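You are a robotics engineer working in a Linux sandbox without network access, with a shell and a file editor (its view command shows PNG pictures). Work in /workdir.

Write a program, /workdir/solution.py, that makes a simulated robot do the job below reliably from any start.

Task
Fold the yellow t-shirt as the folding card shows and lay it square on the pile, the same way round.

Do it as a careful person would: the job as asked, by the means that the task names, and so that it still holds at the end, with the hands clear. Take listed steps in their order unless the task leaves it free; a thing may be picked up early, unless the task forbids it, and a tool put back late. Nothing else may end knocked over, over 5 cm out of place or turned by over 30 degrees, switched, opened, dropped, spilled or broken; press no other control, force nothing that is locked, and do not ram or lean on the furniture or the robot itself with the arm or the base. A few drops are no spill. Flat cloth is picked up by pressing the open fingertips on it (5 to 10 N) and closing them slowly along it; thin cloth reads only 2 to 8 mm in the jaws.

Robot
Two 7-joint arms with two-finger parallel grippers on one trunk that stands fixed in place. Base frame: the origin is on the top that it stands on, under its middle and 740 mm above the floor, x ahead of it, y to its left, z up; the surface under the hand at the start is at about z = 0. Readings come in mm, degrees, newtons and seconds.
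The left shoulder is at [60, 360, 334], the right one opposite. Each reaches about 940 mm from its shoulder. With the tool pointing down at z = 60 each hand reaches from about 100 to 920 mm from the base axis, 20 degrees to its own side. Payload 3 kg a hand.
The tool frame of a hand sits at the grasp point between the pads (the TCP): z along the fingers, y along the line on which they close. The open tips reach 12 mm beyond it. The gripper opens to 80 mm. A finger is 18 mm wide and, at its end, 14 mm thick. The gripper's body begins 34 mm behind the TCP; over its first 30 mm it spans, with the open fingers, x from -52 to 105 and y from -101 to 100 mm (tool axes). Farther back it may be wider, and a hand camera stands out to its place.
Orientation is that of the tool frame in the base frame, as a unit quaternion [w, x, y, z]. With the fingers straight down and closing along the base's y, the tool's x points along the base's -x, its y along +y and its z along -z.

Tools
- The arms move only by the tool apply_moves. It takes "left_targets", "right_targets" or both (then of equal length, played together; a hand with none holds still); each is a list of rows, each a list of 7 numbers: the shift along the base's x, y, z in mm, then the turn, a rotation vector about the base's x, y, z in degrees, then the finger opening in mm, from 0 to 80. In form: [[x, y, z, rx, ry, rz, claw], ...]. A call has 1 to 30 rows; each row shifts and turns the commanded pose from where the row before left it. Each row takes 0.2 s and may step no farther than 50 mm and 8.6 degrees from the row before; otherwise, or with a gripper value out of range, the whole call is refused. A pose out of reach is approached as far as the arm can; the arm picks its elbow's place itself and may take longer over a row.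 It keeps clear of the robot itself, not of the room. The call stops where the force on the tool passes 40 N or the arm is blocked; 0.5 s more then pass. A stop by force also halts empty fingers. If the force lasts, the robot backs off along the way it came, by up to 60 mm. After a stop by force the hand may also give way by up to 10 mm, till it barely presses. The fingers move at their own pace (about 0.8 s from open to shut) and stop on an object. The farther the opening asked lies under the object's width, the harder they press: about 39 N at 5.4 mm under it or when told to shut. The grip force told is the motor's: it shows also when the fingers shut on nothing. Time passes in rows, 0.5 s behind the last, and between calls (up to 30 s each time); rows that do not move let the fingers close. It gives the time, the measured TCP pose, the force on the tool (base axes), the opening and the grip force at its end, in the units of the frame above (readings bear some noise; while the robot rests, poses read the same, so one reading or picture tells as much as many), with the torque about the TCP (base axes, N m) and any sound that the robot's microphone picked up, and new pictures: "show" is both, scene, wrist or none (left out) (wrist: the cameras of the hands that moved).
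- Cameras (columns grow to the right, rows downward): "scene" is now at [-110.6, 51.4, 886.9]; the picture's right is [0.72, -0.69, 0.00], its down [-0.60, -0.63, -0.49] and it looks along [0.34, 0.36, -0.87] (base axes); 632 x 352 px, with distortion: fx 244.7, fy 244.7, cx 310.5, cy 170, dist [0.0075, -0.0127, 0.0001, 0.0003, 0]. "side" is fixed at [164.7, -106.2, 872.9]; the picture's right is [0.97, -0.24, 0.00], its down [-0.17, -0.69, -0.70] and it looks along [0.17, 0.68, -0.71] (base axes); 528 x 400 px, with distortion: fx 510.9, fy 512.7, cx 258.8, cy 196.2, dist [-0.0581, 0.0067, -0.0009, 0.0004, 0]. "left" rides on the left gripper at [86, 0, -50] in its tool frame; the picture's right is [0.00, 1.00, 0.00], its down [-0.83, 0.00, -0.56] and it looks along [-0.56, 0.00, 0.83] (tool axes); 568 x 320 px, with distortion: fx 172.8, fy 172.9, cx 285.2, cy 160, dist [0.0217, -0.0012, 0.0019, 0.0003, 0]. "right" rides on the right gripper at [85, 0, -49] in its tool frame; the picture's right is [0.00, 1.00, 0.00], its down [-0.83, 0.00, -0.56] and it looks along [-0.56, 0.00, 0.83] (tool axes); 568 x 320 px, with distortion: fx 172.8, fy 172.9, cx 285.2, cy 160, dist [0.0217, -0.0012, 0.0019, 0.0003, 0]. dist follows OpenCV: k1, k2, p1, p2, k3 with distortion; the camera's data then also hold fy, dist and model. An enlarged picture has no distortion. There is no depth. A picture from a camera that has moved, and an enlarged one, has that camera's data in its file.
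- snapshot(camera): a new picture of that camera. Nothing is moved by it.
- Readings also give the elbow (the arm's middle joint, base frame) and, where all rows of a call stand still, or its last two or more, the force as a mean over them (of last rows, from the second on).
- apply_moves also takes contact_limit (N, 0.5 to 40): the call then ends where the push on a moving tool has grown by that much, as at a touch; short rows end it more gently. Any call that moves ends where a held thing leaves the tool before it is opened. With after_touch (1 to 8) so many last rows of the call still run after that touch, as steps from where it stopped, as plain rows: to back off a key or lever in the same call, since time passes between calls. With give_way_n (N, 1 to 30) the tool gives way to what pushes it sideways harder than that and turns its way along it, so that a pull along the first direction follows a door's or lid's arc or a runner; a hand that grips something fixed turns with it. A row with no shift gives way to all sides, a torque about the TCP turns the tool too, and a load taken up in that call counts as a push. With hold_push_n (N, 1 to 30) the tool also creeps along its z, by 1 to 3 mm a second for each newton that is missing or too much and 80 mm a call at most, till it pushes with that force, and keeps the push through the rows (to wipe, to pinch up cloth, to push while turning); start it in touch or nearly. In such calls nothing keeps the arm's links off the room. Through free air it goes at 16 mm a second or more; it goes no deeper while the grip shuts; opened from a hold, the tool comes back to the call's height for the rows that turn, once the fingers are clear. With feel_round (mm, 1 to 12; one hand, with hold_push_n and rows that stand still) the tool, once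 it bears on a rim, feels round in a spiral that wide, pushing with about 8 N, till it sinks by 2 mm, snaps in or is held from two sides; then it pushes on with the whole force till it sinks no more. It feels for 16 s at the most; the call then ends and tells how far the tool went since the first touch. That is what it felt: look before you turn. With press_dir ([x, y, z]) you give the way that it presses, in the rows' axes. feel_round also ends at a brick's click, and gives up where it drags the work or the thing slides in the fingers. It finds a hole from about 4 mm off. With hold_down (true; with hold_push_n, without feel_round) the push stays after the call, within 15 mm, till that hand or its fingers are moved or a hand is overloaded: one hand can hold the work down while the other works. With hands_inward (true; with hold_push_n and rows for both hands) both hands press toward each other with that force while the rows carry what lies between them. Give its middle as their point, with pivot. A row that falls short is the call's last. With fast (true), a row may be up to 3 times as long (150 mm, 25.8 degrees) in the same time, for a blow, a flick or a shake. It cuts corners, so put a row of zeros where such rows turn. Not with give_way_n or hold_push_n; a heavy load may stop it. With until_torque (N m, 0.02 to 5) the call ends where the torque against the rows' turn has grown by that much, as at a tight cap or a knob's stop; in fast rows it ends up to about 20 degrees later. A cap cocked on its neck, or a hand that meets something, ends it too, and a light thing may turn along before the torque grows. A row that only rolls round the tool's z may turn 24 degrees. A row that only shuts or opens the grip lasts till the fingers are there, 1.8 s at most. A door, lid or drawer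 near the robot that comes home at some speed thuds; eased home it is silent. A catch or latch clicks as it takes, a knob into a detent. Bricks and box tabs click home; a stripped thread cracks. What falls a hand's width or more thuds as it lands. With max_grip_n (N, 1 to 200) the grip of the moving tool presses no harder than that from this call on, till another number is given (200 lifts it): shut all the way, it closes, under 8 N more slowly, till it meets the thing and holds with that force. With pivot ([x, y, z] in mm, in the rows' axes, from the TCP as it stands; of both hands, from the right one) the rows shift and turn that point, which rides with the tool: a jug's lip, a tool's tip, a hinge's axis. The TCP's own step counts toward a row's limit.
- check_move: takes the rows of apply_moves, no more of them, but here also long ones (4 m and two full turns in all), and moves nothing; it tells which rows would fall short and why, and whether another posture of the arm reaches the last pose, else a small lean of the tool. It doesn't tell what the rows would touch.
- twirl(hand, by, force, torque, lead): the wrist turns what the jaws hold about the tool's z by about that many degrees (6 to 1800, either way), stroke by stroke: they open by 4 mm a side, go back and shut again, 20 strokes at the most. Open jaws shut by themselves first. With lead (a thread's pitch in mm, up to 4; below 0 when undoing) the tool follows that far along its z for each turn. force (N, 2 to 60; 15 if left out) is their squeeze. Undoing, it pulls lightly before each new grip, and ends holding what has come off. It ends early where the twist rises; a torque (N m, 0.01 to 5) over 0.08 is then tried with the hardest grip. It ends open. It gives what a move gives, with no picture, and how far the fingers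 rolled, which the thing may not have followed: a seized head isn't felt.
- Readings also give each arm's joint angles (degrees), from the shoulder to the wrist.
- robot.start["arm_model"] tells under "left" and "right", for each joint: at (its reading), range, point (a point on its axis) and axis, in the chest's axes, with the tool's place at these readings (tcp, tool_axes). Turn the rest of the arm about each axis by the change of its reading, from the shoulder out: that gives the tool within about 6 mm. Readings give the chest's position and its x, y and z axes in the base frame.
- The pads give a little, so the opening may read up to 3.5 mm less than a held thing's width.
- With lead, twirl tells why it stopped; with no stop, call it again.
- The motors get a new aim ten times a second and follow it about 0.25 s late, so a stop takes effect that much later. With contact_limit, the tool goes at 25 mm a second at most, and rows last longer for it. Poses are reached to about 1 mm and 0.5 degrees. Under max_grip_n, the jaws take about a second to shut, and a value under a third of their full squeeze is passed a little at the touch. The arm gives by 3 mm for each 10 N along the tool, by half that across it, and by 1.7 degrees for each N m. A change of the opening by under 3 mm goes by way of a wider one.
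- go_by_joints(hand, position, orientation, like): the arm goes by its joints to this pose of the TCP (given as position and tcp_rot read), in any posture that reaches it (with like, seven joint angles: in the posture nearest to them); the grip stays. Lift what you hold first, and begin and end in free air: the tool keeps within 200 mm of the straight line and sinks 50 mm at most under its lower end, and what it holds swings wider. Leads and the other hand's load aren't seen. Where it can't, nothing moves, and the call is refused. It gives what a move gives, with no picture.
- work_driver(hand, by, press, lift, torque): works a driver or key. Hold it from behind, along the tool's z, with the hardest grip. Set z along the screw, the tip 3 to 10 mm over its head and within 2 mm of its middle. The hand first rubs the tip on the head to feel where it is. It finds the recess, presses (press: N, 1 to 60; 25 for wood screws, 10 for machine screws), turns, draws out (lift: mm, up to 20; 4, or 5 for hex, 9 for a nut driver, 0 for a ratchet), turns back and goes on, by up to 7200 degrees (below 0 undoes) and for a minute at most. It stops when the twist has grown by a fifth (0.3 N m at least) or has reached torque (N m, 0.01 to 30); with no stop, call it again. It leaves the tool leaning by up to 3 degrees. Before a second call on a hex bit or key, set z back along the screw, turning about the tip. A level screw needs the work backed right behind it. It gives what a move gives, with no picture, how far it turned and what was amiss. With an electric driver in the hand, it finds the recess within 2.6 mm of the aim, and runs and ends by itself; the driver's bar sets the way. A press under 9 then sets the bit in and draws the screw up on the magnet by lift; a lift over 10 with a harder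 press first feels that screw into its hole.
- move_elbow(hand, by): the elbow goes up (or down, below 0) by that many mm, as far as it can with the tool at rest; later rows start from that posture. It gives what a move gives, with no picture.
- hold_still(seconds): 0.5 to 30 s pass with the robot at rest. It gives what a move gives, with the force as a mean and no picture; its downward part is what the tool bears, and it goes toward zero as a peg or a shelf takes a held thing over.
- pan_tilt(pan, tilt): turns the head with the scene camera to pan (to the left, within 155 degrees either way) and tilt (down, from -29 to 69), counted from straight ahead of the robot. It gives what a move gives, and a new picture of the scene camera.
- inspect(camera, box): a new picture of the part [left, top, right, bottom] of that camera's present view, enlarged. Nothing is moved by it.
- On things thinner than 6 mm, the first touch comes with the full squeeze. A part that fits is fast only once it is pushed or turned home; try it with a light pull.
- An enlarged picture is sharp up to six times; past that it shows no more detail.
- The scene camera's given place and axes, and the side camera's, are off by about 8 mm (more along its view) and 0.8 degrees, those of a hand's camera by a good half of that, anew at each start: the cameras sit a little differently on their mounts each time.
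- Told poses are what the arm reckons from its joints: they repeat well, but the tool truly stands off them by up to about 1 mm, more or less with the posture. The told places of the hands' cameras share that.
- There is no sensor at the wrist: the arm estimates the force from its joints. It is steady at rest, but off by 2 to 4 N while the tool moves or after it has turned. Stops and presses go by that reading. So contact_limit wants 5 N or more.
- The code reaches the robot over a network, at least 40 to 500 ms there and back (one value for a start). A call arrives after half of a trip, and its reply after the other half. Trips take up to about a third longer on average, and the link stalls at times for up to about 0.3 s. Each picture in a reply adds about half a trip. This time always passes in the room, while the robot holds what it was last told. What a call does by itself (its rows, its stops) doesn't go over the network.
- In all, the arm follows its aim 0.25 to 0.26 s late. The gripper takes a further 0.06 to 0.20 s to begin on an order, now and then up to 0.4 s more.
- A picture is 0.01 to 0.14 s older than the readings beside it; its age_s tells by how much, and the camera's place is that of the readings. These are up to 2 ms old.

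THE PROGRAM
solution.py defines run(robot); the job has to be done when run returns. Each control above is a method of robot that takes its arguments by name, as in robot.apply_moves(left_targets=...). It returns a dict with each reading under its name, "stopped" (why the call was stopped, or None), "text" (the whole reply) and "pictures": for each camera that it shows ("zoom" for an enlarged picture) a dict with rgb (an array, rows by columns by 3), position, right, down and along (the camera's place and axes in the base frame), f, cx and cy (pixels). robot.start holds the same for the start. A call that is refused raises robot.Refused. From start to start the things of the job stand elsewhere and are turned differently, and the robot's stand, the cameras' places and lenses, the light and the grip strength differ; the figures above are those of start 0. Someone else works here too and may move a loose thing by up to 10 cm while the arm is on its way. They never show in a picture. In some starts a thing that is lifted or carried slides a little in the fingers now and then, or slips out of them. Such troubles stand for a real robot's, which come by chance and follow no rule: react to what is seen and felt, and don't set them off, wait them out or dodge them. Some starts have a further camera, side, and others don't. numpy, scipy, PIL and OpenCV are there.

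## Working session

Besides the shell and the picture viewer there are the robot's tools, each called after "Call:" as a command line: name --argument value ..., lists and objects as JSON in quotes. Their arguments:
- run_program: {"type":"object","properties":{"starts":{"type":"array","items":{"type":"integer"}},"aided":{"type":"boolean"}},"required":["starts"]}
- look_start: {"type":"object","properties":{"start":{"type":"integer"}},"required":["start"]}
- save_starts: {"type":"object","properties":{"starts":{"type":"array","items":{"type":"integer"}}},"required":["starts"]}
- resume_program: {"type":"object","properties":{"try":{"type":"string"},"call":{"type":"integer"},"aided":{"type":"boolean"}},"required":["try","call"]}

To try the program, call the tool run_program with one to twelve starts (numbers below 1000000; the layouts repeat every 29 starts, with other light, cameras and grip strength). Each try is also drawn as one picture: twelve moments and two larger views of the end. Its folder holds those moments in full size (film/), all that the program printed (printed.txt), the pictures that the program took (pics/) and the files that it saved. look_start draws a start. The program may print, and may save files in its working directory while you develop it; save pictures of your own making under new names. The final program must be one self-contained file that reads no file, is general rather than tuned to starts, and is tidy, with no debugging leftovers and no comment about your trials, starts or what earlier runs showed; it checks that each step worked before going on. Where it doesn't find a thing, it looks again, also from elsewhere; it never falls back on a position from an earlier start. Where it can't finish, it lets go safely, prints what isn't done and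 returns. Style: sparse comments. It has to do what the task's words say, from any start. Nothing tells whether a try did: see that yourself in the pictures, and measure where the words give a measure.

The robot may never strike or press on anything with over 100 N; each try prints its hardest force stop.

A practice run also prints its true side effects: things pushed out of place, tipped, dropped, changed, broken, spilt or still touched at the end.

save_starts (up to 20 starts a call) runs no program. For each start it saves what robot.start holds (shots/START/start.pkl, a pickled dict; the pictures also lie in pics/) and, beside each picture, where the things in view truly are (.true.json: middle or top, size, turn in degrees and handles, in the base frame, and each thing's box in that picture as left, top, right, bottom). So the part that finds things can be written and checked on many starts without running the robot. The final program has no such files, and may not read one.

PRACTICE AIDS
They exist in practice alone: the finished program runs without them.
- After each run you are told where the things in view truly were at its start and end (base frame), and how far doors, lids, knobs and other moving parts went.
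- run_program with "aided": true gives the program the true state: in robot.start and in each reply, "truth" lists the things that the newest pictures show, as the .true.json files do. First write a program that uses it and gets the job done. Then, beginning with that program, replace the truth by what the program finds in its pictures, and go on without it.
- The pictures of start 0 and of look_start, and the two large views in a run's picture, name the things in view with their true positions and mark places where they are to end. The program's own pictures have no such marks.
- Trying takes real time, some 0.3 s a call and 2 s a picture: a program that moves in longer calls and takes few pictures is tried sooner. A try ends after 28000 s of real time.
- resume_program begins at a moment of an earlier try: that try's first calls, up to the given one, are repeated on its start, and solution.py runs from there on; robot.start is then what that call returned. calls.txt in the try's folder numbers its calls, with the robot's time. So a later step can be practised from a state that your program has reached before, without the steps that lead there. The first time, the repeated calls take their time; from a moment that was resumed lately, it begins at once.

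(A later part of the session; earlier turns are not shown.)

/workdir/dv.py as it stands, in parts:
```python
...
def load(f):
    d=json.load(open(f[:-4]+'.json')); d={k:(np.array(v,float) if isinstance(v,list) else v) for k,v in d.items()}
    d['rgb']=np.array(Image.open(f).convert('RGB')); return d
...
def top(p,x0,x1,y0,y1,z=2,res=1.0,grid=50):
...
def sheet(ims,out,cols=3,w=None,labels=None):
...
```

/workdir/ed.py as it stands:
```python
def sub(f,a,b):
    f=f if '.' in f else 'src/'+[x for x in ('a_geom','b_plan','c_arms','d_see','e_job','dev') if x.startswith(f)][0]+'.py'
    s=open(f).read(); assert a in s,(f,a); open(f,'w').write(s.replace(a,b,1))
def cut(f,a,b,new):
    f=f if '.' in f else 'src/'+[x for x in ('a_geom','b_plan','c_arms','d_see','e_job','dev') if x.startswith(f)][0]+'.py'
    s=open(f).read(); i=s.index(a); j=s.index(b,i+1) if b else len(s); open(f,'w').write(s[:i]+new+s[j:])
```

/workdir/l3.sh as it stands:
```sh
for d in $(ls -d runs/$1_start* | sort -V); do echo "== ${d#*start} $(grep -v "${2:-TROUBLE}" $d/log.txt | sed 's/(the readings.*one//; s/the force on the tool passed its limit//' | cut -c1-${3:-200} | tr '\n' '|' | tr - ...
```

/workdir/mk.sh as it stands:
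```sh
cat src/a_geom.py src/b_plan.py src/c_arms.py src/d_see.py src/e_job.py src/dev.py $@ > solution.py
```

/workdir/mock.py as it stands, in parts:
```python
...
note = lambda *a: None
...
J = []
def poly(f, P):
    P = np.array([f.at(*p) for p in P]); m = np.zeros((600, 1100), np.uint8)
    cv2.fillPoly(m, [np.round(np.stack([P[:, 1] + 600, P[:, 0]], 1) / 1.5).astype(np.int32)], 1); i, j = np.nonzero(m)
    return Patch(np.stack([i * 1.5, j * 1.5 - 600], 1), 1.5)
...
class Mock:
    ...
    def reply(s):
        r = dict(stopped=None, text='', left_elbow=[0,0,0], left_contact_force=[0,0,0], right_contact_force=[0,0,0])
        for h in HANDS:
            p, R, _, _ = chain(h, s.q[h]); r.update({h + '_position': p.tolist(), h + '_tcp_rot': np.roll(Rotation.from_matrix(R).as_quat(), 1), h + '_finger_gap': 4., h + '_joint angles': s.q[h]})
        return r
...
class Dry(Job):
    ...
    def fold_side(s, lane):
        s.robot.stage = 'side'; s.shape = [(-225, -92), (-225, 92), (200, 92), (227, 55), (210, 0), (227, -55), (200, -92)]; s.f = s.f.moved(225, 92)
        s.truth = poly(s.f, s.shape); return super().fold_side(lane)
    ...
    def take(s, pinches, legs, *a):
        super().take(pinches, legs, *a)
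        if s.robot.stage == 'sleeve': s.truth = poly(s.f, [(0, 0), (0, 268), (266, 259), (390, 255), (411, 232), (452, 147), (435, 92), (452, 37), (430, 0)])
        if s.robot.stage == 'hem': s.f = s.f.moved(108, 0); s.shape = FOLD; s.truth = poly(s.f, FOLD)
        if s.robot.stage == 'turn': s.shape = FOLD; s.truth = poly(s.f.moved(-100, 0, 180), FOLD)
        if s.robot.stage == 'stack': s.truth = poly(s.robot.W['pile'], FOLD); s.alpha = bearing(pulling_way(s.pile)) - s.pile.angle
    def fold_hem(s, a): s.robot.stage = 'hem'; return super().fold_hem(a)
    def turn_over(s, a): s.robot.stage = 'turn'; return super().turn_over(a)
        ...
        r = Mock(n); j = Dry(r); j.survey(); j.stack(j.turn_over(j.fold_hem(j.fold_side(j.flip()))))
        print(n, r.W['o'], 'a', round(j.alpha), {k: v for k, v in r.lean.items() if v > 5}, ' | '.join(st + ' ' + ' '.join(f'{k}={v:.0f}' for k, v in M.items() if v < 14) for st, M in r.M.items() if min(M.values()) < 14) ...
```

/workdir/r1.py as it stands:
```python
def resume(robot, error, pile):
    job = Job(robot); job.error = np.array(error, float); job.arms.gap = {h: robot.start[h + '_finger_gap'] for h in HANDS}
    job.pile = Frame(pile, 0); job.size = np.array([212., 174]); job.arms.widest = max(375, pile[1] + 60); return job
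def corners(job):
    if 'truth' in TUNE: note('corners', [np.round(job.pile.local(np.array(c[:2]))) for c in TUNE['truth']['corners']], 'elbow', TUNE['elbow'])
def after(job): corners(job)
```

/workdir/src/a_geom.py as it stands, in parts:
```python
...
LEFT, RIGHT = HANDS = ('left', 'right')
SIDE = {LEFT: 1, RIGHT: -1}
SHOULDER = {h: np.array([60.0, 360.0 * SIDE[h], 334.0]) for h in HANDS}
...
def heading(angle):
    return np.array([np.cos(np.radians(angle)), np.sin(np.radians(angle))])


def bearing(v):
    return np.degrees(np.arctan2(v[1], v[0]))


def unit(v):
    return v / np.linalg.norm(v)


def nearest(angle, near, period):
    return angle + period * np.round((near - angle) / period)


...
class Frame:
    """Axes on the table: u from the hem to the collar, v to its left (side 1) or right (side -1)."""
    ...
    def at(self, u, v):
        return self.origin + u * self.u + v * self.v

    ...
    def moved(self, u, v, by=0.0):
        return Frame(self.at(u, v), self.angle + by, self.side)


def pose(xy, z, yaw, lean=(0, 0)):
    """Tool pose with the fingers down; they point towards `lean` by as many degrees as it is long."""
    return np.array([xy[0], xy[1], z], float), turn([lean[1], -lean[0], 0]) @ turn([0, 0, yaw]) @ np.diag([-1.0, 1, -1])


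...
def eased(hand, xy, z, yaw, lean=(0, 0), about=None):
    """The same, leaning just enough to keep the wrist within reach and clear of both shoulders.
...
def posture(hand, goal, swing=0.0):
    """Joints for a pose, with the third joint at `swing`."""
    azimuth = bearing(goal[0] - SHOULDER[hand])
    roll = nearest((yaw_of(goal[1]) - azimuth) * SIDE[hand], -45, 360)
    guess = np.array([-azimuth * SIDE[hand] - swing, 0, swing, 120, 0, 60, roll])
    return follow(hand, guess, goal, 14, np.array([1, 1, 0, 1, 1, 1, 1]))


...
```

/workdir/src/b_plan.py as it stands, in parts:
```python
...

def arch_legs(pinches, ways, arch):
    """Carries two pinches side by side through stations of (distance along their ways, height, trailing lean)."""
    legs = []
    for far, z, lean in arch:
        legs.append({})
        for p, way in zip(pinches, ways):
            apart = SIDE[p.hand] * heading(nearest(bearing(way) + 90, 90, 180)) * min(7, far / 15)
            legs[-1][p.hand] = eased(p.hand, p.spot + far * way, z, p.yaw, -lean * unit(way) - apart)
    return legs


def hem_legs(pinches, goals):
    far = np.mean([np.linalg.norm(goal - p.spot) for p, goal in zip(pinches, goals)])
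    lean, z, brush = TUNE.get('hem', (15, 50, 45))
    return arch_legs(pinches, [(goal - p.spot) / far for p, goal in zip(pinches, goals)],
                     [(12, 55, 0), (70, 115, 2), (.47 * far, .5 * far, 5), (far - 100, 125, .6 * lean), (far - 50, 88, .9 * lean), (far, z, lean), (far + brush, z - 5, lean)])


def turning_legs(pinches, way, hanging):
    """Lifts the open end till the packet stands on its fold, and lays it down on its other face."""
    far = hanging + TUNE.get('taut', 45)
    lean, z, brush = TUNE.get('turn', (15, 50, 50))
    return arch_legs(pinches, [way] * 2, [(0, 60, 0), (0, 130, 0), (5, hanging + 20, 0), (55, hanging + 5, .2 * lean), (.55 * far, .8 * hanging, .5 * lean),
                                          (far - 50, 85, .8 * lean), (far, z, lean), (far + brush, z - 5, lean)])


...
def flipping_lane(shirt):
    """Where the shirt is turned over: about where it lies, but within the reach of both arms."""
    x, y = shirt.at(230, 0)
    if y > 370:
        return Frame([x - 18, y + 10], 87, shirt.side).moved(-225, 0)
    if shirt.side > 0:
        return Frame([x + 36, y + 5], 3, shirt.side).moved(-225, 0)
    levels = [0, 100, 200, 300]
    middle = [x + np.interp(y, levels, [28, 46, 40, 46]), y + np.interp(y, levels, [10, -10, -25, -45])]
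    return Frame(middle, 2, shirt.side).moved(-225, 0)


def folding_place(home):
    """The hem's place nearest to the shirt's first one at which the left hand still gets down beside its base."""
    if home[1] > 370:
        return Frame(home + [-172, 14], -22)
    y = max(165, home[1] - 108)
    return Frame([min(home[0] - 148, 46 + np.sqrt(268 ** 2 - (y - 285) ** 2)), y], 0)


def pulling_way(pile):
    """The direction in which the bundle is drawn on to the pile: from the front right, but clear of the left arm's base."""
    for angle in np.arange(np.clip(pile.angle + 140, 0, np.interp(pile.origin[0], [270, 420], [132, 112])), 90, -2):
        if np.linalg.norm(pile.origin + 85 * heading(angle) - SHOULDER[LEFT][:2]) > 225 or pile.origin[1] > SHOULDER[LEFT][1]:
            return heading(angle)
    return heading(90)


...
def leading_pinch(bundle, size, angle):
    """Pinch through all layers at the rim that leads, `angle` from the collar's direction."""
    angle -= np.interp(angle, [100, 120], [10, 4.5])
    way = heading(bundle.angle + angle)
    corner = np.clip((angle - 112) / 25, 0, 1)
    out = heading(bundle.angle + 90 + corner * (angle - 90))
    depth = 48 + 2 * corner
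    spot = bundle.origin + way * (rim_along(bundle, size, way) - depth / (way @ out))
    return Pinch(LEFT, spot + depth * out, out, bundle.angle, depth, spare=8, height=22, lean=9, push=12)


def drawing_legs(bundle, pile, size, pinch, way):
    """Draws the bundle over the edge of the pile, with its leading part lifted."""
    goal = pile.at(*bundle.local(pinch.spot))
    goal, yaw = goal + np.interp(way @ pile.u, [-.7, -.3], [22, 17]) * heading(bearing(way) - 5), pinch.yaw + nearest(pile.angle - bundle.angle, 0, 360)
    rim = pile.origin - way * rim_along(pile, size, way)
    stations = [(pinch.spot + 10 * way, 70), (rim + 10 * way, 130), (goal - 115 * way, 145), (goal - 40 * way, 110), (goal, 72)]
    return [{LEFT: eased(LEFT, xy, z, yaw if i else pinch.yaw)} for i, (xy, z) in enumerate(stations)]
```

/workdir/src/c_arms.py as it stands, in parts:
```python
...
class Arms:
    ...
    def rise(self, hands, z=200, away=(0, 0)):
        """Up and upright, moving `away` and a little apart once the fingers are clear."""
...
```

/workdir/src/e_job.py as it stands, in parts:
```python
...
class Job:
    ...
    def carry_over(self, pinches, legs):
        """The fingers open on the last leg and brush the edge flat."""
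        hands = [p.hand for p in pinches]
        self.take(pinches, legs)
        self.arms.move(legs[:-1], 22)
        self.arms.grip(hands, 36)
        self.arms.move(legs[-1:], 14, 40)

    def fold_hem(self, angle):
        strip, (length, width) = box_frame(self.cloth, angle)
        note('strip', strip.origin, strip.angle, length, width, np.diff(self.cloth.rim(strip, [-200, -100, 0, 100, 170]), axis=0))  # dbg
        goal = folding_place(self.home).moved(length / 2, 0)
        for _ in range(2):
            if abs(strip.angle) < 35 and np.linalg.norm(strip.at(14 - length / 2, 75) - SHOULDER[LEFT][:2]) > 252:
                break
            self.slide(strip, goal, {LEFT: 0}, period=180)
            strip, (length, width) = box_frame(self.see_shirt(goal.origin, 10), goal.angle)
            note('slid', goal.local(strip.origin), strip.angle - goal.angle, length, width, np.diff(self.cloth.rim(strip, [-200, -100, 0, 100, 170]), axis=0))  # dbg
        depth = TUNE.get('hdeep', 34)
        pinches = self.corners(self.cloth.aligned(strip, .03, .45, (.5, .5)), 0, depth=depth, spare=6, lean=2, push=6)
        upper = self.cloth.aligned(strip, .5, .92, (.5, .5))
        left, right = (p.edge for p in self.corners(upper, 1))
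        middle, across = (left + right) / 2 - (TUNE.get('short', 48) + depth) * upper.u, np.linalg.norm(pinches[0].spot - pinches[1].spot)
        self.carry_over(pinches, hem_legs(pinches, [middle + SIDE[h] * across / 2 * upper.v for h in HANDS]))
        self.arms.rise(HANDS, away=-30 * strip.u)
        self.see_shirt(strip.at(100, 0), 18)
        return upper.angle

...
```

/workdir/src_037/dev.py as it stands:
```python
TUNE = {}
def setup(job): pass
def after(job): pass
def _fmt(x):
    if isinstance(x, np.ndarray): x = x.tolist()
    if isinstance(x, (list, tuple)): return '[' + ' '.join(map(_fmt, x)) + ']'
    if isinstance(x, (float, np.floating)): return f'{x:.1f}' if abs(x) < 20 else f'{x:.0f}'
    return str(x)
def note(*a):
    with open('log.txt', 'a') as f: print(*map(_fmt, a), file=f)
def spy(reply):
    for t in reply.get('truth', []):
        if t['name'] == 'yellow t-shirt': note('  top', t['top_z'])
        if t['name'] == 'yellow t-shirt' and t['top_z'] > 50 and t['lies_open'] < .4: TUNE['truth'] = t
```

View /workdir/start0/pics/000_scene.png

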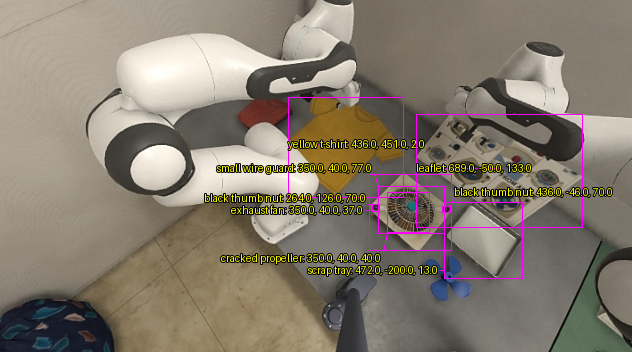

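```bash
cd /workdir && cat off.py; sh l3.sh 042 'mount\|spread\|^pile\|top 8.0\|ready\|half\|lower' 260
```

```text
import sys, json, glob
exec(open('src/a_geom.py').read())
np.set_printoptions(precision=0, suppress=True, linewidth=200)
def spheres(h, q):
    p, R, P, A = chain(h, q); L = []
    seg = lambda a, b, r, n: [L.append([*(a + (b - a) * t), r]) for t in np.linspace(0, 1, n)]
    seg(P[0], P[2] - unit(P[2] - P[0]) * 80, 68, 4); seg(P[3], P[3], 72, 1)
    k = P[4] - A[4] * np.sign(A[4] @ (P[4] - P[3])) * 270
    seg(k, P[4], 62, 5); z = R[:, 2]
    seg(P[6] - 120 * z, P[6] - 30 * z, 52, 3)
    seg(p - 64 * z - 72 * R[:, 1], p - 64 * z + 72 * R[:, 1], 30, 5); seg(p - 62 * z + 78 * R[:, 0], p - 62 * z + 30 * R[:, 0], 27, 2)
    return np.array(L)
BASES = {h: np.array([[*SHOULDER[h][:2], z, r] for z, r in ((0, 85), (50, 80), (100, 76), (150, 72), (200, 70), (250, 80), (300, 90))]) for h in HANDS}
POLE = np.array([[-45, 0, 0, 160], [-45, 0, 100, 130], [-45, 0, 200, 90]] + [[-100, 0, z, 45] for z in range(250, 900, 50)])
def dist(A, B): return (np.linalg.norm(A[:, None, :3] - B[None, :, :3], axis=2) - A[:, None, 3] - B[None, :, 3]).min()
def tent(Sp, c, yaw, L, W, Hh):
    f = Frame(c, yaw); u, v = f.local(Sp[:, :2]); n = unit(np.array([Hh, W / 2]))
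    a = np.abs(u) - L / 2; b = np.maximum((np.abs(v) - W / 2) * n[0] + Sp[:, 2] * n[1], Sp[:, 2] - Hh)
    return (np.where((a > 0) & (b > 0), np.hypot(a, b), np.maximum(a, b)) - Sp[:, 3]).min()
def cuboid(Sp, c, yaw, L, W, Hh):
    u, v = Frame(c, yaw).local(Sp[:, :2]); d = np.stack([np.abs(u) - L / 2, np.abs(v) - W / 2, Sp[:, 2] - Hh], 1)
    return (np.linalg.norm(np.maximum(d, 0), axis=1) + np.minimum(d.max(1), 0) - Sp[:, 3]).min()
def layout(s):
    th = {}
    for f in glob.glob(f'shots/{s}/pics/*.true.json'):
        for t in json.load(open(f))['things']: th[t['name']] = t
    k = np.array(th['yellow t-shirt']['own_corners'])[:, :2]; fan = np.array(th['exhaust fan']['centre'][:2]); o = fan + [-350, 410]
    W = dict(o=o, shirt=Frame((k[0] + k[1]) / 2, bearing(k[0] - k[1]) - 90))
    c = th.get('folding card'); W['card'] = (c['centre'][:2], c['yaw']) if c else (o + [650, 420], -90)
    p = th.get('folded red t-shirt'); W['pile'] = Frame(p['centre'][:2], p['yaw'] + 90) if p else Frame(*{0: ((272, 780), 0), 7: ((262, 836), 0), 5: ((328, 364), 0), 24: ((315, 370), 0), 17: ((275, 230), 0), 26: ((275, 245), 0)}[s])
    return W
def room(W, Sp):
    o = W['o']
    return dict(fan=cuboid(Sp, o + [350, -410], 0, 210, 210, 85), leaf=tent(Sp, o + [689, -500], 90, 420, 193, 265), card=tent(Sp, *W['card'], 320, 163, 213),
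                pile=cuboid(Sp, W['pile'].origin, W['pile'].angle, 229, 189, 42), front=o[0] + 790 - (Sp[:, 0] + Sp[:, 3]).max(), wall=o[1] + 595 - (Sp[:, 1] + Sp[:, 3]).max())
def trace0(h, legs, swing, q=None):
    now = legs[0][h]
    if q is None: q = posture(h, now, swing)
    Q = [q]; err = 0
    for r in steps(legs[0], legs[1:], 45, 15)[h]:
        now = now[0] + r[:3], turn(r[3:]) @ now[1]; q = follow(h, q, now); Q.append(q)
        err = max(err, np.linalg.norm(chain(h, q)[0] - now[0]))
    return np.array(Q), err
def single(W, h, Q, err):
    M = {}; o = LEFT if h == RIGHT else RIGHT
    for i, q in enumerate(Q):
        Sp = spheres(h, q); m = room(W, Sp)
        m.update(pole=dist(Sp[2:], POLE) - 18, own=min(dist(Sp[13:], BASES[h]) - 15, dist(Sp[9:13], BASES[h]) + 20), base=dist(Sp, BASES[o]) - 22, joint=12 * min((q - LOWEST).min(), (HIGHEST - q).min()))
        for k, v in m.items():
            if v < M.get(h[0] + k, (1e9,))[0]: M[h[0] + k] = (v, i)
    if err > 6: M[h[0] + 'reach'] = (-err, 0)
    return M
def judge(W, legs, swings=(0,), other=None):
    T = {h: [] for h in legs[0]}
    for h in T:
        for s in swings:
            Q, err = trace0(h, legs, s); M = single(W, h, Q, err)
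            T[h].append((s, [spheres(h, q) for q in Q], M))
    best = None
    if len(T) == 1:
        h, = T; return max(((min(v[0] for v in M.values()), s, M) for s, _, M in T[h]), key=lambda t: min(t[0], 40) - abs(t[1]) * .05)
    for sl, Sl, Ml in T[LEFT]:
        for sr, Sr, Mr in T[RIGHT]:
            d = [dist(a, b) for a, b in zip(Sl, Sr)]; M = {**Ml, **Mr, 'arms': (min(d) - 22, int(np.argmin(d)))}
            sc = sum(min(v[0] - 40, 0) ** 2 for v in M.values()) + abs(sl) + abs(sr)
            if best is None or sc < best[0]: best = sc, min(v[0] for v in M.values()), (sl, sr), M
    return best[1:]
def show(r, lim=35):
    return f"{r[0]:.0f} {r[1]} " + ' '.join(f'{k}={v[0]:.0f}@{v[1]}' for k, v in sorted(r[2].items(), key=lambda t: t[1][0]) if v[0] < lim)
def maxlean(legs): return {h[0]: int(max(np.degrees(np.arccos(min(1, -l[h][1][2, 2]))) for l in legs)) for h in legs[0]}
== 0 tune 35 54|shut [3.3 3.1]|top 31|shut [3.5 4]|top 44|strip [400 450] 86 432 185 [[179 185 187 184 184]]|shut [4.4]|top 53|packet [407 550] 84 225 181 [[225 184]]|shut [4.4]|top 68|bundle [407 462] 264 [211 176] [[211 180]]|top 68|top 65|top 64|shut [7.7]|top 95|placed [-0.3 -0.5] 2.4 [202 184] [[-101 103] [-94 94]]|corners [[-92 89] [-88 -97] [107 -88] [91 95]] elbow 641|
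== 1 tune 45 54|shut [4 4.4]|!! refused right it found no way there; nothing moved [400 -430 400] [67 32 0.8 93 -0.2 55 71]|top 29|shut [4 3.6]|top 37|strip [484 277] 1.6 430 183 [[179 183 183 183 185]]|shut [5.2 6.6]|!! [stopped in row 3 (left hand): the arm was blocked (arm near the other arm); the commanded pose is now the measured one] [[309 346 34] [69 15.2 -54 168 87 25 -158]] [[319 198 32] [63 38 1.9 114 2.9 23 -30]]|TROUBLE stopped in row 3 (left hand): the arm was blocked (arm near the other arm); the commanded pose is now the measured one|
== 2 tune 35 46|shut [3.4 3.1]|top 30|shut [3.4 4]|top 41|strip [448 20] -0 431 184 [[176 180 185 185 188]]|shut [4.7 4]|top 42|packet [547 21] 3.3 218 186 [[218 187]]|shut [7.1 5.6]|top 40|bundle [452 10.3] 185 [205 185] [[205 186]]|top 40|top 38|shut [8.7]|top 76|placed [-13.7 -0.5] -5.1 [211 187] [[-124 95] [-100 96]]|corners [[-127 -80] [81 -107] [98 64] [-97 97]] elbow 416|
== 4 tune 45 62|shut [2.7 3.4]|top 36|shut [3.8 4.1]|top 42|strip [459 102] 0.8 431 186 [[179 188 189 185 185]]|shut [4.3 6.5]|!! [left hand out of reach, approached as far as the arm can: row 8 (row 8: joint 6, 7 at its end (1 is at the shoulder); short by 20 mm and 0 degrees)] [[362 175 107] [-26 32 62 134 146 -33 -208]] [[389 26 120] [29 14.9 19.1 137 6.1 28 -49]]|TROUBLE a pose is out of reach|
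== 6 tune 45 54|shut [2.4 3.5]|top 34|shut [3.5 4.2]|top 42|strip [465 180] 4.2 425 194 [[191 197 195 190 179]]|shut [3.8 4.2]|top 41|packet [559 187] 5.9 224 193 [[224 194]]|shut [7.7 8.8]|top 39|bundle [449 175] 187 [202 191] [[202 194]]|top 39|top 39|shut [7.3]|top 81|placed [-14.3 0.7] -4 [206 206] [[-119 91] [-110 105]]|corners [[-116 -88] [74 -115] [76 100] [-94 105]] elbow 451|
== 7 tune 45 62|shut [3.5 3.8]|top 36|shut [3.4 4.2]|top 40|strip [375 417] 85 433 190 [[190 191 192 185 183]]|!! [stopped in row 6 (left hand): at 59 N ] [[361 236 29] [29 15.8 -2.2 168 11.3 -9.6 11.1]] [[400 -430 400] [-11.8 -39 0.1 144 0.2 74 -12]]|TROUBLE stopped in row 6 (left hand): at 59 N |
== 8 tune 45 54|shut [4.7 3.7]|top 34|shut [3.2 3.5]|top 41|strip [448 21] 0.2 434 187 [[180 187 191 189 188]]|shut [4.6 3.8]|top 57|packet [552 20] 6.1 221 187 [[221 189]]|shut [6.6 5.3]|top 43|bundle [441 3.4] 187 [206 188] [[206 193]]|top 43|top 40|shut [9.7]|top 88|placed [-0.3 7.9] 5.6 [202 189] [[-101 106] [-95 107]]|corners [[-96 96] [-81 -99] [115 -63] [63 104]] elbow 404|
== 14 tune 55 62|shut [3.2 3.4]|top 30|shut [3.1 4.3]|top 45|strip [466 183] 2.2 429 184 [[183 186 186 185 182]]|shut [5.2 4.5]|!! [left hand out of reach, approached as far as the arm can: row 5 (row 5: joint 6, 7 at its end (1 is at the shoulder); short by 21 mm and 1 degrees)] [[327 250 69] [-37 38 61 142 138 -33 -209]] [[352 104 83] [46 24 11 129 4.9 25 -41]]|TROUBLE a pose is out of reach|
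== 17 tune 55 62|shut [5.1 3.9]|top 34|shut [4.2 3.9]|top 43|strip [454 -128] 4.2 434 187 [[182 188 189 185 182]]|shut [5.4 7.2]|!! [right hand out of reach, approached as far as the arm can: row 5 (row 5: joint 6, 7 at its end (1 is at the shoulder); short by 7 mm and 0 degrees)] [[330 -62 83] [44 18.9 12.4 139 6.1 18.9 -36]] [[335 -212 78] [-31 37 63 140 138 -33 -208]]|TROUBLE a pose is out of reach|
== 21 tune 55 62|shut [3.5 3.2]|top 30|shut [4.1 3.5]|top 41|strip [482 272] 1 435 191 [[192 191 189 191 188]]|shut [4.6 3.5]|top 45|packet [574 274] 2.2 228 192 [[228 195]]|top 37|nearer [525 224] 0.3 231 190|shut [10.8 9.5]|top 41|bundle [405 220] 174 [210 193] [[210 194]]|top 41|top 36|shut [7.6]|top 73|placed [-14 -0.7] -6.3 [213 191] [[-123 90] [-107 100]]|corners [[-124 -84] [71 -112] [94 83] [-103 95]] elbow 623|
== 25 tune 55 54|shut [3.6 3.3]|top 31|shut [3.6 4.2]|top 46|strip [458 106] 1.4 433 189 [[189 192 191 183 182]]|shut [6.9 6.6]|top 43|packet [556 108] 3.2 223 185 [[223 189]]|shut [8.1 8.4]|top 44|bundle [456 99] 185 [199 187] [[199 191]]|top 44|top 41|shut [6.6]|top 73|placed [-11.7 -5.3] -5.5 [210 191] [[-120 95] [-105 95]]|corners [[-123 -89] [72 -111] [99 70] [-98 96]] elbow 467|
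== 27 tune 35 54|shut [4.9 3.8]|top 29|shut [3.8 3.8]|top 38|strip [475 161] 1.3 430 188 [[180 191 188 188 185]]|shut [5.9 7]|!! [left hand out of reach, approached as far as the arm can: row 5 (row 5: joint 6, 7 at its end (1 is at the shoulder); short by 8 mm and 0 degrees)] [[347 234 78] [-36 37 63 140 138 -33 -209]] [[364 82 83] [45 23 9.6 131 5.8 24 -43]]|TROUBLE a pose is out of reach|
```

```bash
cd /workdir && nproc && (echo 2 25 6 27 1 17 0 7 | xargs -n1 -P2 python mock.py) 2>&1 | tail -20
```

```text
2
25 [  0. 100.] a 140 {'stackl': 9} side lleaf=1 | hem arms=-5 | stack lwall=-6
2 [0. 0.] a 140 {'stackl': 9} hem lcard=0 | turn lcard=8 | stack lwall=-18
27 [  0. 200.] a 137 {'stackl': 9} flip rfan=13 | side lleaf=-10 rfan=2 | hem arms=-34 lfront=-12 rfront=-9 | turn lfrontJ=-2 rleafJ=14 rfrontJ=-10 lfront=-2 rfront=-2 | stack lreach=-22
6 [  0. 200.] a 130 {'stackl': 9} flip rpole=14 | side lleaf=6 | hem arms=5 lfront=-12 rfront=-9 | turn lfrontJ=-2 rleafJ=14 rfrontJ=-10 lfront=-2 rfront=-2 | stack lreach=-9
17 [   0. -100.] a 90 {'stackl': 9} flip lwallJ=12 lpole=-7 lreach=-4 | side lpile=13 rcard=3 | hem arms=-1
1 [  0. 300.] a 106 {'heml': 10, 'stackl': 9} flip armsJ=13 arms=8 | side lleaf=0 rfan=2 | hem arms=-16 lfront=-13 rleafJ=1 rleaf=-18 rfront=-8 | turn rleafJ=4 rfan=-16 rleaf=-31
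0 [  0. 450.] a 132 {'turnr': 11, 'stackl': 9} hem arms=-64 lfront=14 rleafJ=12 rbaseJ=5 rleaf=1 rbase=3 | turn arms=14 rleafJ=1 rfan=-17 rleaf=-14
7 [-50. 450.] a 132 {'heml': 6, 'stackl': 9} flip rfan=11 | side rleafJ=6 rleaf=8 | hem lfront=-1 armsJ=12 rleafJ=-1 rbaseJ=-18 rleaf=-26 rbase=-37 | turn lfrontJ=11 rleafJ=-29 arms=-36 lfront=13 rleaf=-26
```

```bash
cd /workdir && ls runs/042_start2 runs/042_start2/pics | head -40; tail -12 runs/042_start2/printed.txt | cut -c1-600; python - <<'E'
import json,glob
for f in sorted(glob.glob('shots/2/pics/*.true.json'))[:4]:
    for t in json.load(open(f))['things']:
        if 'shirt' in t['name']: print(f[-22:], json.dumps(t)[:700])
E
```

```text
runs/042_start2:
calls.txt
film
film.png
log.txt
pics
printed.txt
solution.py

runs/042_start2/pics:
000_left.json
000_left.png
000_right.json
000_right.png
000_scene.json
000_scene.png
000_side.json
000_side.png
005_zoom.json
005_zoom.png
008_zoom.json
008_zoom.png
010_zoom.json
010_zoom.png
013_zoom.json
013_zoom.png
035_zoom.json
035_zoom.png
052_zoom.json
052_zoom.png
069_zoom.json
069_zoom.png
088_zoom.json
088_zoom.png
090_zoom.json
090_zoom.png
101_zoom.json
101_zoom.png
116_zoom.json
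116_zoom.png
ics/000_left.true.json {"name": "yellow t-shirt", "centre": [436.0, 1.0, 2.0], "corners": [[193.0, 150.0, 2.0], [217.0, -182.0, 2.0], [568.0, -243.0, 3.0], [533.0, 260.0, 3.0]], "top_z": 8.0, "own_corners": [[193.0, 150.0, 2.0], [217.0, -182.0, 2.0], [568.0, -243.0, 3.0], [533.0, 260.0, 3.0]], "lies_open": 1.0, "neck": [639.0, 15.0, 2.0], "box": [-12, -6, 287, 157]}
ics/000_left.true.json {"name": "folded red t-shirt", "centre": [343.0, 393.0, 31.0], "size": [189.0, 229.0, 21.0], "yaw": -120.0, "tilt": 0, "foot_top_z": [21.0, 42.0], "box": [306, -2, 444, 57]}
ics/000_left.true.json {"name": "folded blue t-shirt", "centre": [352.0, 395.0, 10.0], "size": [189.0, 229.0, 21.0], "yaw": -123.0, "tilt": 0, "foot_top_z": [-2.0, 22.0], "box": [302, -1, 391, 63]}
cs/000_right.true.json {"name": "yellow t-shirt", "centre": [436.0, 1.0, 2.0], "corners": [[193.0, 150.0, 2.0], [217.0, -182.0, 2.0], [568.0, -243.0, 3.0], [533.0, 260.0, 3.0]], "top_z": 8.0, "own_corners": [[193.0, 150.0, 2.0], [217.0, -182.0, 2.0], [568.0, -243.0, 3.0], [533.0, 260.0, 3.0]], "lies_open": 1.0, "neck": [639.0, 15.0, 2.0], "box": [295, -6, 583, 134]}
cs/000_right.true.json {"name": "folded red t-shirt", "centre": [343.0, 393.0, 31.0], "size": [189.0, 229.0, 21.0], "yaw": -120.0, "tilt": 0, "foot_top_z": [21.0, 42.0]}
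cs/000_right.true.json {"name": "folded blue t-shirt", "centre": [352.0, 395.0, 10.0], "size": [189.0, 229.0, 21.0], "yaw": -123.0, "tilt": 0, "foot_top_z": [-2.0, 22.0]}
cs/000_scene.true.json {"name": "yellow t-shirt", "centre": [436.0, 1.0, 2.0], "corners": [[193.0, 150.0, 2.0], [217.0, -182.0, 2.0], [568.0, -243.0, 3.0], [533.0, 260.0, 3.0]], "top_z": 8.0, "own_corners": [[193.0, 150.0, 2.0], [217.0, -182.0, 2.0], [568.0, -243.0, 3.0], [533.0, 260.0, 3.0]], "lies_open": 1.0, "neck": [639.0, 15.0, 2.0], "box": [320, 137, 492, 348]}
cs/000_scene.true.json {"name": "folded red t-shirt", "centre": [343.0, 393.0, 31.0], "size": [189.0, 229.0, 21.0], "yaw": -120.0, "tilt": 0, "foot_top_z": [21.0, 42.0], "box": [186, 321, 218, 353]}
cs/000_scene.true.json {"name": "folded blue t-shirt", "centre": [352.0, 395.0, 10.0], "size": [189.0, 229.0, 21.0], "yaw": -123.0, "tilt": 0, "foot_top_z": [-2.0, 22.0], "box": [188, 320, 209, 334]}
ics/000_side.true.json {"name": "yellow t-shirt", "centre": [436.0, 1.0, 2.0], "corners": [[193.0, 150.0, 2.0], [217.0, -182.0, 2.0], [568.0, -243.0, 3.0], [533.0, 260.0, 3.0]], "top_z": 8.0, "own_corners": [[193.0, 150.0, 2.0], [217.0, -182.0, 2.0], [568.0, -243.0, 3.0], [533.0, 260.0, 3.0]], "lies_open": 1.0, "neck": [639.0, 15.0, 2.0], "box": [120, 184, 386, 404]}
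ics/000_side.true.json {"name": "folded red t-shirt", "centre": [343.0, 393.0, 31.0], "size": [189.0, 229.0, 21.0], "yaw": -120.0, "tilt": 0, "foot_top_z": [21.0, 42.0], "box": [122, 126, 232, 188]}
ics/000_side.true.json {"name": "folded blue t-shirt", "centre": [352.0, 395.0, 10.0], "size": [189.0, 229.0, 21.0], "yaw": -123.0, "tilt": 0, "foot_top_z": [-2.0, 22.0], "box": [126, 143, 235, 194]}
```

```bash
cd /workdir && cat vz.py | head -40; python - <<'E'
from vz import *
d='runs/042_start2'
p=load(d+'/pics/090_zoom.png'); q=load(d+'/pics/116_zoom.png')
d2='runs/042_start21'; v=sorted(glob.glob(d2+'/pics/*zoom.png'))
ims=[top(p,343-170,343+170,393-170,393+170,res=.7,z=40,grid=50), top(q,343-170,343+170,393-170,393+170,res=.7,z=58,grid=50)]
sheet(ims,'pics/s.png',2)
E
```

```text
import sys
from dv import *
def runs(run):
    return sorted(glob.glob(f'runs/{run}_start*'),key=lambda d:int(d.split('start')[1]))
def views(d):
    out=[]
    for f in sorted(glob.glob(d+'/pics/*zoom.png')):
        p=load(f)
        if p['along'][2]<-0.97 and p['position'][2]>300 and p['f']<1500: out.append(p)
    return out
if __name__=='__main__':
    ims=[];lab=[]
    box=eval(sys.argv[4]) if len(sys.argv)>4 else (170,690,-270,270,2.1)
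    for d in runs(sys.argv[1]):
        v=views(d)
        for k in map(int,sys.argv[2].split(',')):
            ims.append(top(v[k],*box[:4],res=box[4],z=8,grid=0) if k<len(v) else np.zeros((9,9,3),np.uint8)); lab.append(d.split('start')[1]+':%d'%k)
    sheet(ims,'pics/s.png',int(sys.argv[3]) if len(sys.argv)>3 else 6,labels=lab)
```

View /workdir/pics/s.png

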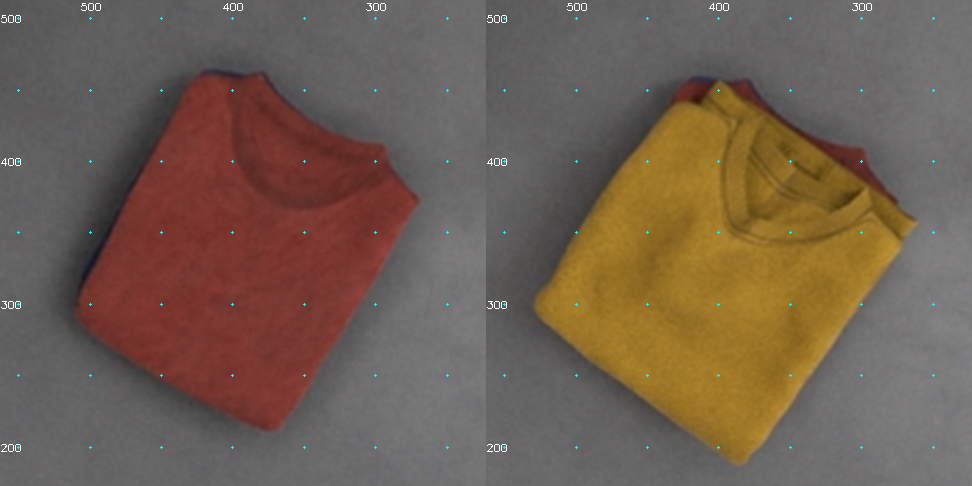

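```bash
cd /workdir && cp -r src src_044 && python - <<'E'
from ed import *
cut('b','def arch_legs','def turning_legs','''def arch_legs(pinches, ways, arch):
    """Carries two pinches side by side through stations of (distance along their ways, height, trailing lean)."""
    legs = []
    for i, (far, z, lean) in enumerate(arch):
        legs.append({})
        for p, way in zip(pinches, ways):
            apart = SIDE[p.hand] * heading(nearest(bearing(way) + 90, 90, 180)) * min(7, 3 * i + 1)
            legs[-1][p.hand] = eased(p.hand, p.spot + far * way, z, p.yaw, -lean * unit(way) - apart)
    return legs


def hem_legs(pinches, goals, back):
    """Draws the shirt `back` by its hem, then carries the hem over to the goals, which have come along."""
    far = np.mean([np.linalg.norm(goal - p.spot) for p, goal in zip(pinches, goals)])
    lean, z, brush = TUNE.get('hem', (15, 50, 45))
    arch = [(12, 55, 0), (70, 115, 2), (.47 * far, .5 * far, 5), (far - 100, 125, .6 * lean), (far - 50, 88, .9 * lean), (far, z, lean), (far + brush, z - 5, lean)]
    return arch_legs(pinches, [(goal - p.spot) / far for p, goal in zip(pinches, goals)],
                     [(-back / 2, 35, 0), (-back, 40, 0)] * (back > 0) + [(along - back, *rest) for along, *rest in arch])


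''')
sub('e',"for h in HANDS]))\n        self.arms.rise(HANDS, away=-30","for h in HANDS], TUNE.get('back', 0)))\n        self.arms.rise(HANDS, away=-30")
E
cat > m3.py <<'E'
exec(open('mock.py').read().split("if __name__")[0])
# usage: m3.py N 'x0,y,ang,back' ...
n = int(sys.argv[1])
for a in sys.argv[2:]:
    x0, y, ang, back = map(float, a.split(','))
    r = Mock(n); j = Dry(r); J[:] = [j]; W = r.W; j.home = W['shirt'].at(230, 0); j.pile = W['pile']; j.size = np.array([212., 174]); j.arms.widest = max(375, j.pile.origin[1] + 60)
    r.q = {LEFT: posture(LEFT, eased(LEFT, np.array([480., y]), 400, 0, (-25, 0))), RIGHT: posture(RIGHT, pose([400, -430], 400, 0))}; j.arms.now = r.reply()
    j.shape = [(-217, -92), (-217, 92), (195, 92), (217, 55), (205, 0), (217, -55), (195, -92)]; j.f = Frame([x0, y], ang).moved(217, 0); j.truth = j.cloth = poly(j.f, j.shape); j.f = j.f.moved(-back, 0)
    TUNE['back'] = back; j.slide = lambda *a, **k: None
    try: j.turn_over(j.fold_hem(ang))
    except Trouble as e: print(e)
    d = [round(np.linalg.norm(Frame([x0, y], ang).at(14, 75 * SIDE[h]) - SHOULDER[h][:2])) for h in HANDS]
    print(n, a, d, {k: v for k, v in r.lean.items() if v > 5}, ' | '.join(st + ' ' + ' '.join(f'{k}={v:.0f}' for k, v in M.items() if v < 14) for st, M in r.M.items() if min(M.values()) < 14))
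E
time ( python m3.py 6 261,125,0,0 261,125,5,0 275,150,0,20 262,130,8,0 & python m3.py 1 307,225,0,50 307,225,0,30 300,215,3,50 295,205,6,45 ; wait; python m3.py 17 253,-120,2,0 262,-125,2,0 & python m3.py 2 232,20,0,0 232,0,0,0 232,-15,0,0; wait )
```

```text
6 261,125,0,0 [268, 463] {} hem arms=-4 | turn rleafJ=10 rleaf=11
6 261,125,5,0 [262, 467] {} hem arms=-10 | turn rleafJ=11
6 275,150,0,20 [266, 492] {} hem arms=-30
6 262,130,8,0 [257, 475] {'heml': 6} hem arms=-15 | turn rfrontJ=8
1 307,225,0,50 [268, 573] {'turnr': 6} hem arms=13 | turn rleafJ=11 rfrontJ=10 arms=12 rleaf=11
1 307,225,0,30 [268, 573] {'turnr': 13} hem arms=13 lfront=12 | turn lfrontJ=13 rleafJ=-1 rfrontJ=-10 lfront=13 rleaf=5 rfront=13
1 300,215,3,50 [259, 563] {'heml': 8, 'turnr': 6} hem arms=-8 | turn rleafJ=14 rfrontJ=11
1 295,205,6,45 [254, 555] {'heml': 12, 'turnr': 11} hem arms=-24 | turn rfrontJ=5
17 253,-120,2,0 [453, 267] {} hem arms=-2
17 262,-125,2,0 [462, 271] {} hem arms=1
2 232,20,0,0 [324, 357] {} hem lcard=4 | turn lcard=12
2 232,0,0,0 [340, 340] {} 
2 232,-15,0,0 [353, 328] {} 
real	0m8.522s
user	0m15.635s
sys	0m0.254s
```

```bash
cd /workdir && ( python m3.py 0 306,351,0,60 306,351,0,100 300,375,-5,60 300,385,-10,50 310,400,-15,50 320,420,-20,50 330,440,-25,50 300,440,-20,20 & python m3.py 7 295,375,0,60 295,375,0,100 290,385,-5,70  290,395,-10,60 295,420,-15,60 300,440,-20,50 ; wait )
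```

```text
7 295,375,0,60 [265, 705] {'turnr': 48} hem rleafJ=8 rfrontJ=-31 lfront=4 rleaf=-16 | turn lfrontJ=5 rleafJ=-13 rfrontJ=-51 arms=-25 lfront=5 rleaf=-75 rfront=8
7 295,375,0,100 [265, 705] {'turnr': 40} hem armsJ=-38 rfrontJ=-5 arms=-66 rbase=10 | turn armsJ=9 rleafJ=6 rfrontJ=-27 arms=-20 rleaf=-46
7 290,385,-5,70 [269, 710] {'turnr': 32} hem rfrontJ=-12 lfront=13 rleaf=-7 rbase=12 | turn rleafJ=6 rfrontJ=-31 arms=-25 rleaf=-44
7 290,395,-10,60 [278, 717] {'turnr': 21} hem rfrontJ=-5 arms=-5 lfront=1 rleaf=-17 rbase=12 | turn lfrontJ=3 rleafJ=9 rfrontJ=-26 arms=-25 lfront=3 rleaf=-20
7 295,420,-15,60 [297, 740] {'turnr': 17} hem armsJ=11 rleafJ=14 rfrontJ=2 arms=-19 lfront=-4 rleaf=-14 rbase=12 | turn lfrontJ=-1 rleafJ=13 rfrontJ=-19 arms=-30 lfront=-1 rleaf=-13
7 300,440,-20,50 [315, 760] {'turnr': 13} hem rleafJ=13 rfrontJ=8 arms=-53 lfront=-15 rleaf=-19 | turn lfrontJ=-10 rleafJ=6 rfrontJ=-14 arms=-37 lfront=-10 rleaf=-18
0 306,351,0,60 [268, 687] {'turnr': 48} hem rleaf=-9 | turn rleafJ=10 rfrontJ=-1 arms=-3 rleaf=-60
0 306,351,0,100 [268, 687] {'turnr': 30} hem rleaf=6 | turn arms=0 rleaf=-8
0 300,375,-5,60 [275, 704] {'turnr': 40} hem arms=12 rleaf=-9 | turn rfrontJ=9 arms=-26 rleaf=-33
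0 300,385,-10,50 [284, 711] {'turnr': 25} hem rleaf=-14 | turn rleafJ=4 arms=-19 rleaf=-28
0 310,400,-15,50 [303, 726] {'turnr': 19} hem rleafJ=14 arms=-14 rleaf=-8 | turn rleafJ=-12 arms=-32 rleaf=-17
0 320,420,-20,50 [324, 747] {'turnr': 13} hem rleafJ=13 arms=-44 rleaf=-8 | turn rleafJ=-23 arms=-32 rleaf=-15
0 330,440,-25,50 [345, 768] {'turnr': 9} hem rleafJ=12 arms=-50 lfront=10 rleaf=-5 | turn rleafJ=-23 arms=-34 rleaf=-24
0 300,440,-20,20 [315, 760] {'turnr': 19} hem arms=-53 lfront=7 rleaf=-7 | turn lfrontJ=12 rleafJ=-16 arms=-32 lfront=12 rleaf=-12
```

```bash
cd /workdir && python vs.py 042 0,2,21 strip,packet,bundle,placed 4 300 full
```

```text
(no output)
```

View /workdir/pics/s.png

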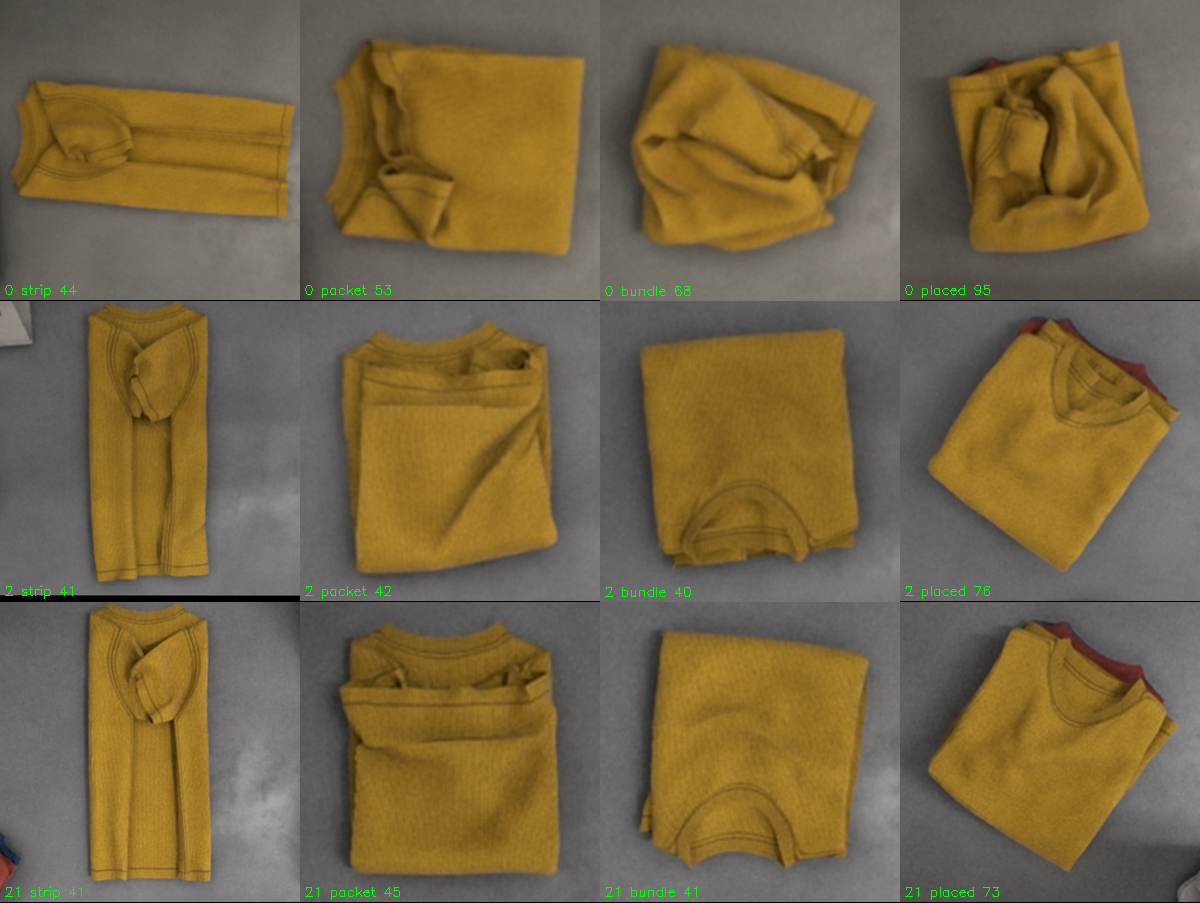

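```bash
cd /workdir && python - <<'E'
from ed import *
cut('b','def folding_place','def pulling_way','''def folding_place(home):
    """A place for the hem, near the shirt's first one, at which both hands still get down beside their bases."""
    y = min(home[1] - 15, max(home[1] - np.interp(home[1], [300, 450], [75, 100]), 110), 365)
    return Frame([46 + np.sqrt(max(268 ** 2 - (abs(y) - 285) ** 2, 200 ** 2)), y], 0)


''')
sub('b',"[x + 36, y + 5]","[x + 44, y + 5]")
sub('b',"angle -= np.interp(angle, [100, 120], [10, 4.5])","angle -= TUNE.get('delta', 8)")
sub('b',"goal + np.interp(way @ pile.u, [-.7, -.3], [22, 17]) * heading(bearing(way) - 5)","goal + 14 * pile.v - 2 * pile.u")
sub('e',"if abs(strip.angle) < 35 and np.linalg.norm(strip.at(14 - length / 2, 75) - SHOULDER[LEFT][:2]) > 252:","if abs(strip.angle) < 20 and min(np.linalg.norm(strip.at(14 - length / 2, 75 * SIDE[h]) - SHOULDER[h][:2]) for h in HANDS) > 258:")
sub('e',"        self.carry_over(pinches, hem_legs(pinches, [middle + SIDE[h] * across / 2 * upper.v for h in HANDS], TUNE.get('back', 0)))",
"""        back = min(60, strip.at(length / 2, 0)[0] - self.home[0] - 255)
        note(' back', back)  # dbg
        self.carry_over(pinches, hem_legs(pinches, [middle + SIDE[h] * across / 2 * upper.v for h in HANDS], TUNE.get('back', back * (back > 20))))""")
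s=open('mock.py').read().replace("if s.robot.stage == 'hem': s.f = s.f.moved(108, 0);","if s.robot.stage == 'hem': s.f = s.f.moved(108 - max(0, min(60, s.f.at(217, 0)[0] - s.home[0] - 255)) * ('back' not in TUNE), 0);").replace("s.shape = [(-225, -92), (-225, 92), (200, 92), (227, 55), (210, 0), (227, -55), (200, -92)]; s.f = s.f.moved(225, 92)","s.shape = [(-217, -92), (-217, 92), (195, 92), (217, 55), (205, 0), (217, -55), (195, -92)]; s.f = s.f.moved(217, 92)")
open('mock.py','w').write(s)
E
(echo 2 25 6 27 1 9 17 3 14 19 | xargs -n1 -P2 python mock.py) 2>&1 | tail -20; sh mk.sh r1.py
```

```text
Traceback (most recent call last):
  File "/workdir/mock.py", line 78, in <module>
    r = Mock(n); j = Dry(r); j.survey(); j.stack(j.turn_over(j.fold_hem(j.fold_side(j.flip()))))
                                                             ~~~~~~~~~~^^^^^^^^^^^^^^^^^^^^^^^
  File "/workdir/mock.py", line 73, in fold_hem
    def fold_hem(s, a): s.robot.stage = 'hem'; return super().fold_hem(a)
                                                      ~~~~~~~~~~~~~~~~^^^
  File "<string>", line 141, in fold_hem
  File "<string>", line 88, in hem_legs
TypeError: can't multiply sequence by non-int of type 'numpy.bool'
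Traceback (most recent call last):
  File "/workdir/mock.py", line 78, in <module>
    r = Mock(n); j = Dry(r); j.survey(); j.stack(j.turn_over(j.fold_hem(j.fold_side(j.flip()))))
                                                             ~~~~~~~~~~^^^^^^^^^^^^^^^^^^^^^^^
  File "/workdir/mock.py", line 73, in fold_hem
    def fold_hem(s, a): s.robot.stage = 'hem'; return super().fold_hem(a)
                                                      ~~~~~~~~~~~~~~~~^^^
  File "<string>", line 141, in fold_hem
  File "<string>", line 88, in hem_legs
TypeError: can't multiply sequence by non-int of type 'numpy.bool'
```

```bash
cd /workdir && sed -i 's/(-back, 40, 0)\] \* (back > 0)/(-back, 40, 0)] * bool(back)/' src/b_plan.py && (echo 2 25 6 27 1 9 17 3 14 19 | xargs -n1 -P2 python mock.py) 2>&1 | tail -20; sh mk.sh r1.py
```

```text
25 [  0. 100.] a 140 {'stackl': 9} side lleaf=1 | hem arms=-5 | stack lwall=4 lreach=-6
2 [0. 0.] a 140 {'stackl': 9} hem lcard=2 | turn lcard=8 | stack lwall=-4
6 [  0. 200.] a 130 {'stackl': 9} flip rpole=14 | side lleaf=6 | hem arms=-4 | turn rleafJ=13 rleaf=13
27 [  0. 200.] a 137 {'stackl': 9} flip rfan=13 | side lleaf=-10 rfan=2 | hem arms=-8 ljoint=-10 rleaf=13 | turn rleaf=7
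9 [  0. 300.] a 120 {'heml': 6, 'stackl': 9} flip armsJ=13 arms=8 | side lleaf=0 rfan=2 | hem arms=-0 | turn arms=-1 rleafJ=3 rleaf=9
1 [  0. 300.] a 106 {'heml': 6, 'stackl': 9} flip armsJ=13 arms=8 | side lleaf=0 rfan=2 | hem arms=-0 | turn arms=-1 rleafJ=3 rleaf=9
17 [   0. -100.] a 90 {'stackl': 9} flip lwallJ=12 lpole=-7 lreach=-4 | side lpile=13 rcard=-4 | hem arms=1
3 [   0. -100.] a 96 {'stackl': 9} flip lwallJ=12 lpole=-7 rcard=3 lreach=-4 | side lpile=11 rcard=2 | hem arms=1
19 [  0. 200.] a 132 {'stackl': 9} flip rpole=14 | side lleaf=6 | hem arms=-4 | turn rleafJ=13 rleaf=13 | stack lreach=-10
14 [  0. 200.] a 127 {'stackl': 9} flip rpole=14 | side lleaf=6 | hem arms=-4 | turn rleafJ=13 rleaf=13
```

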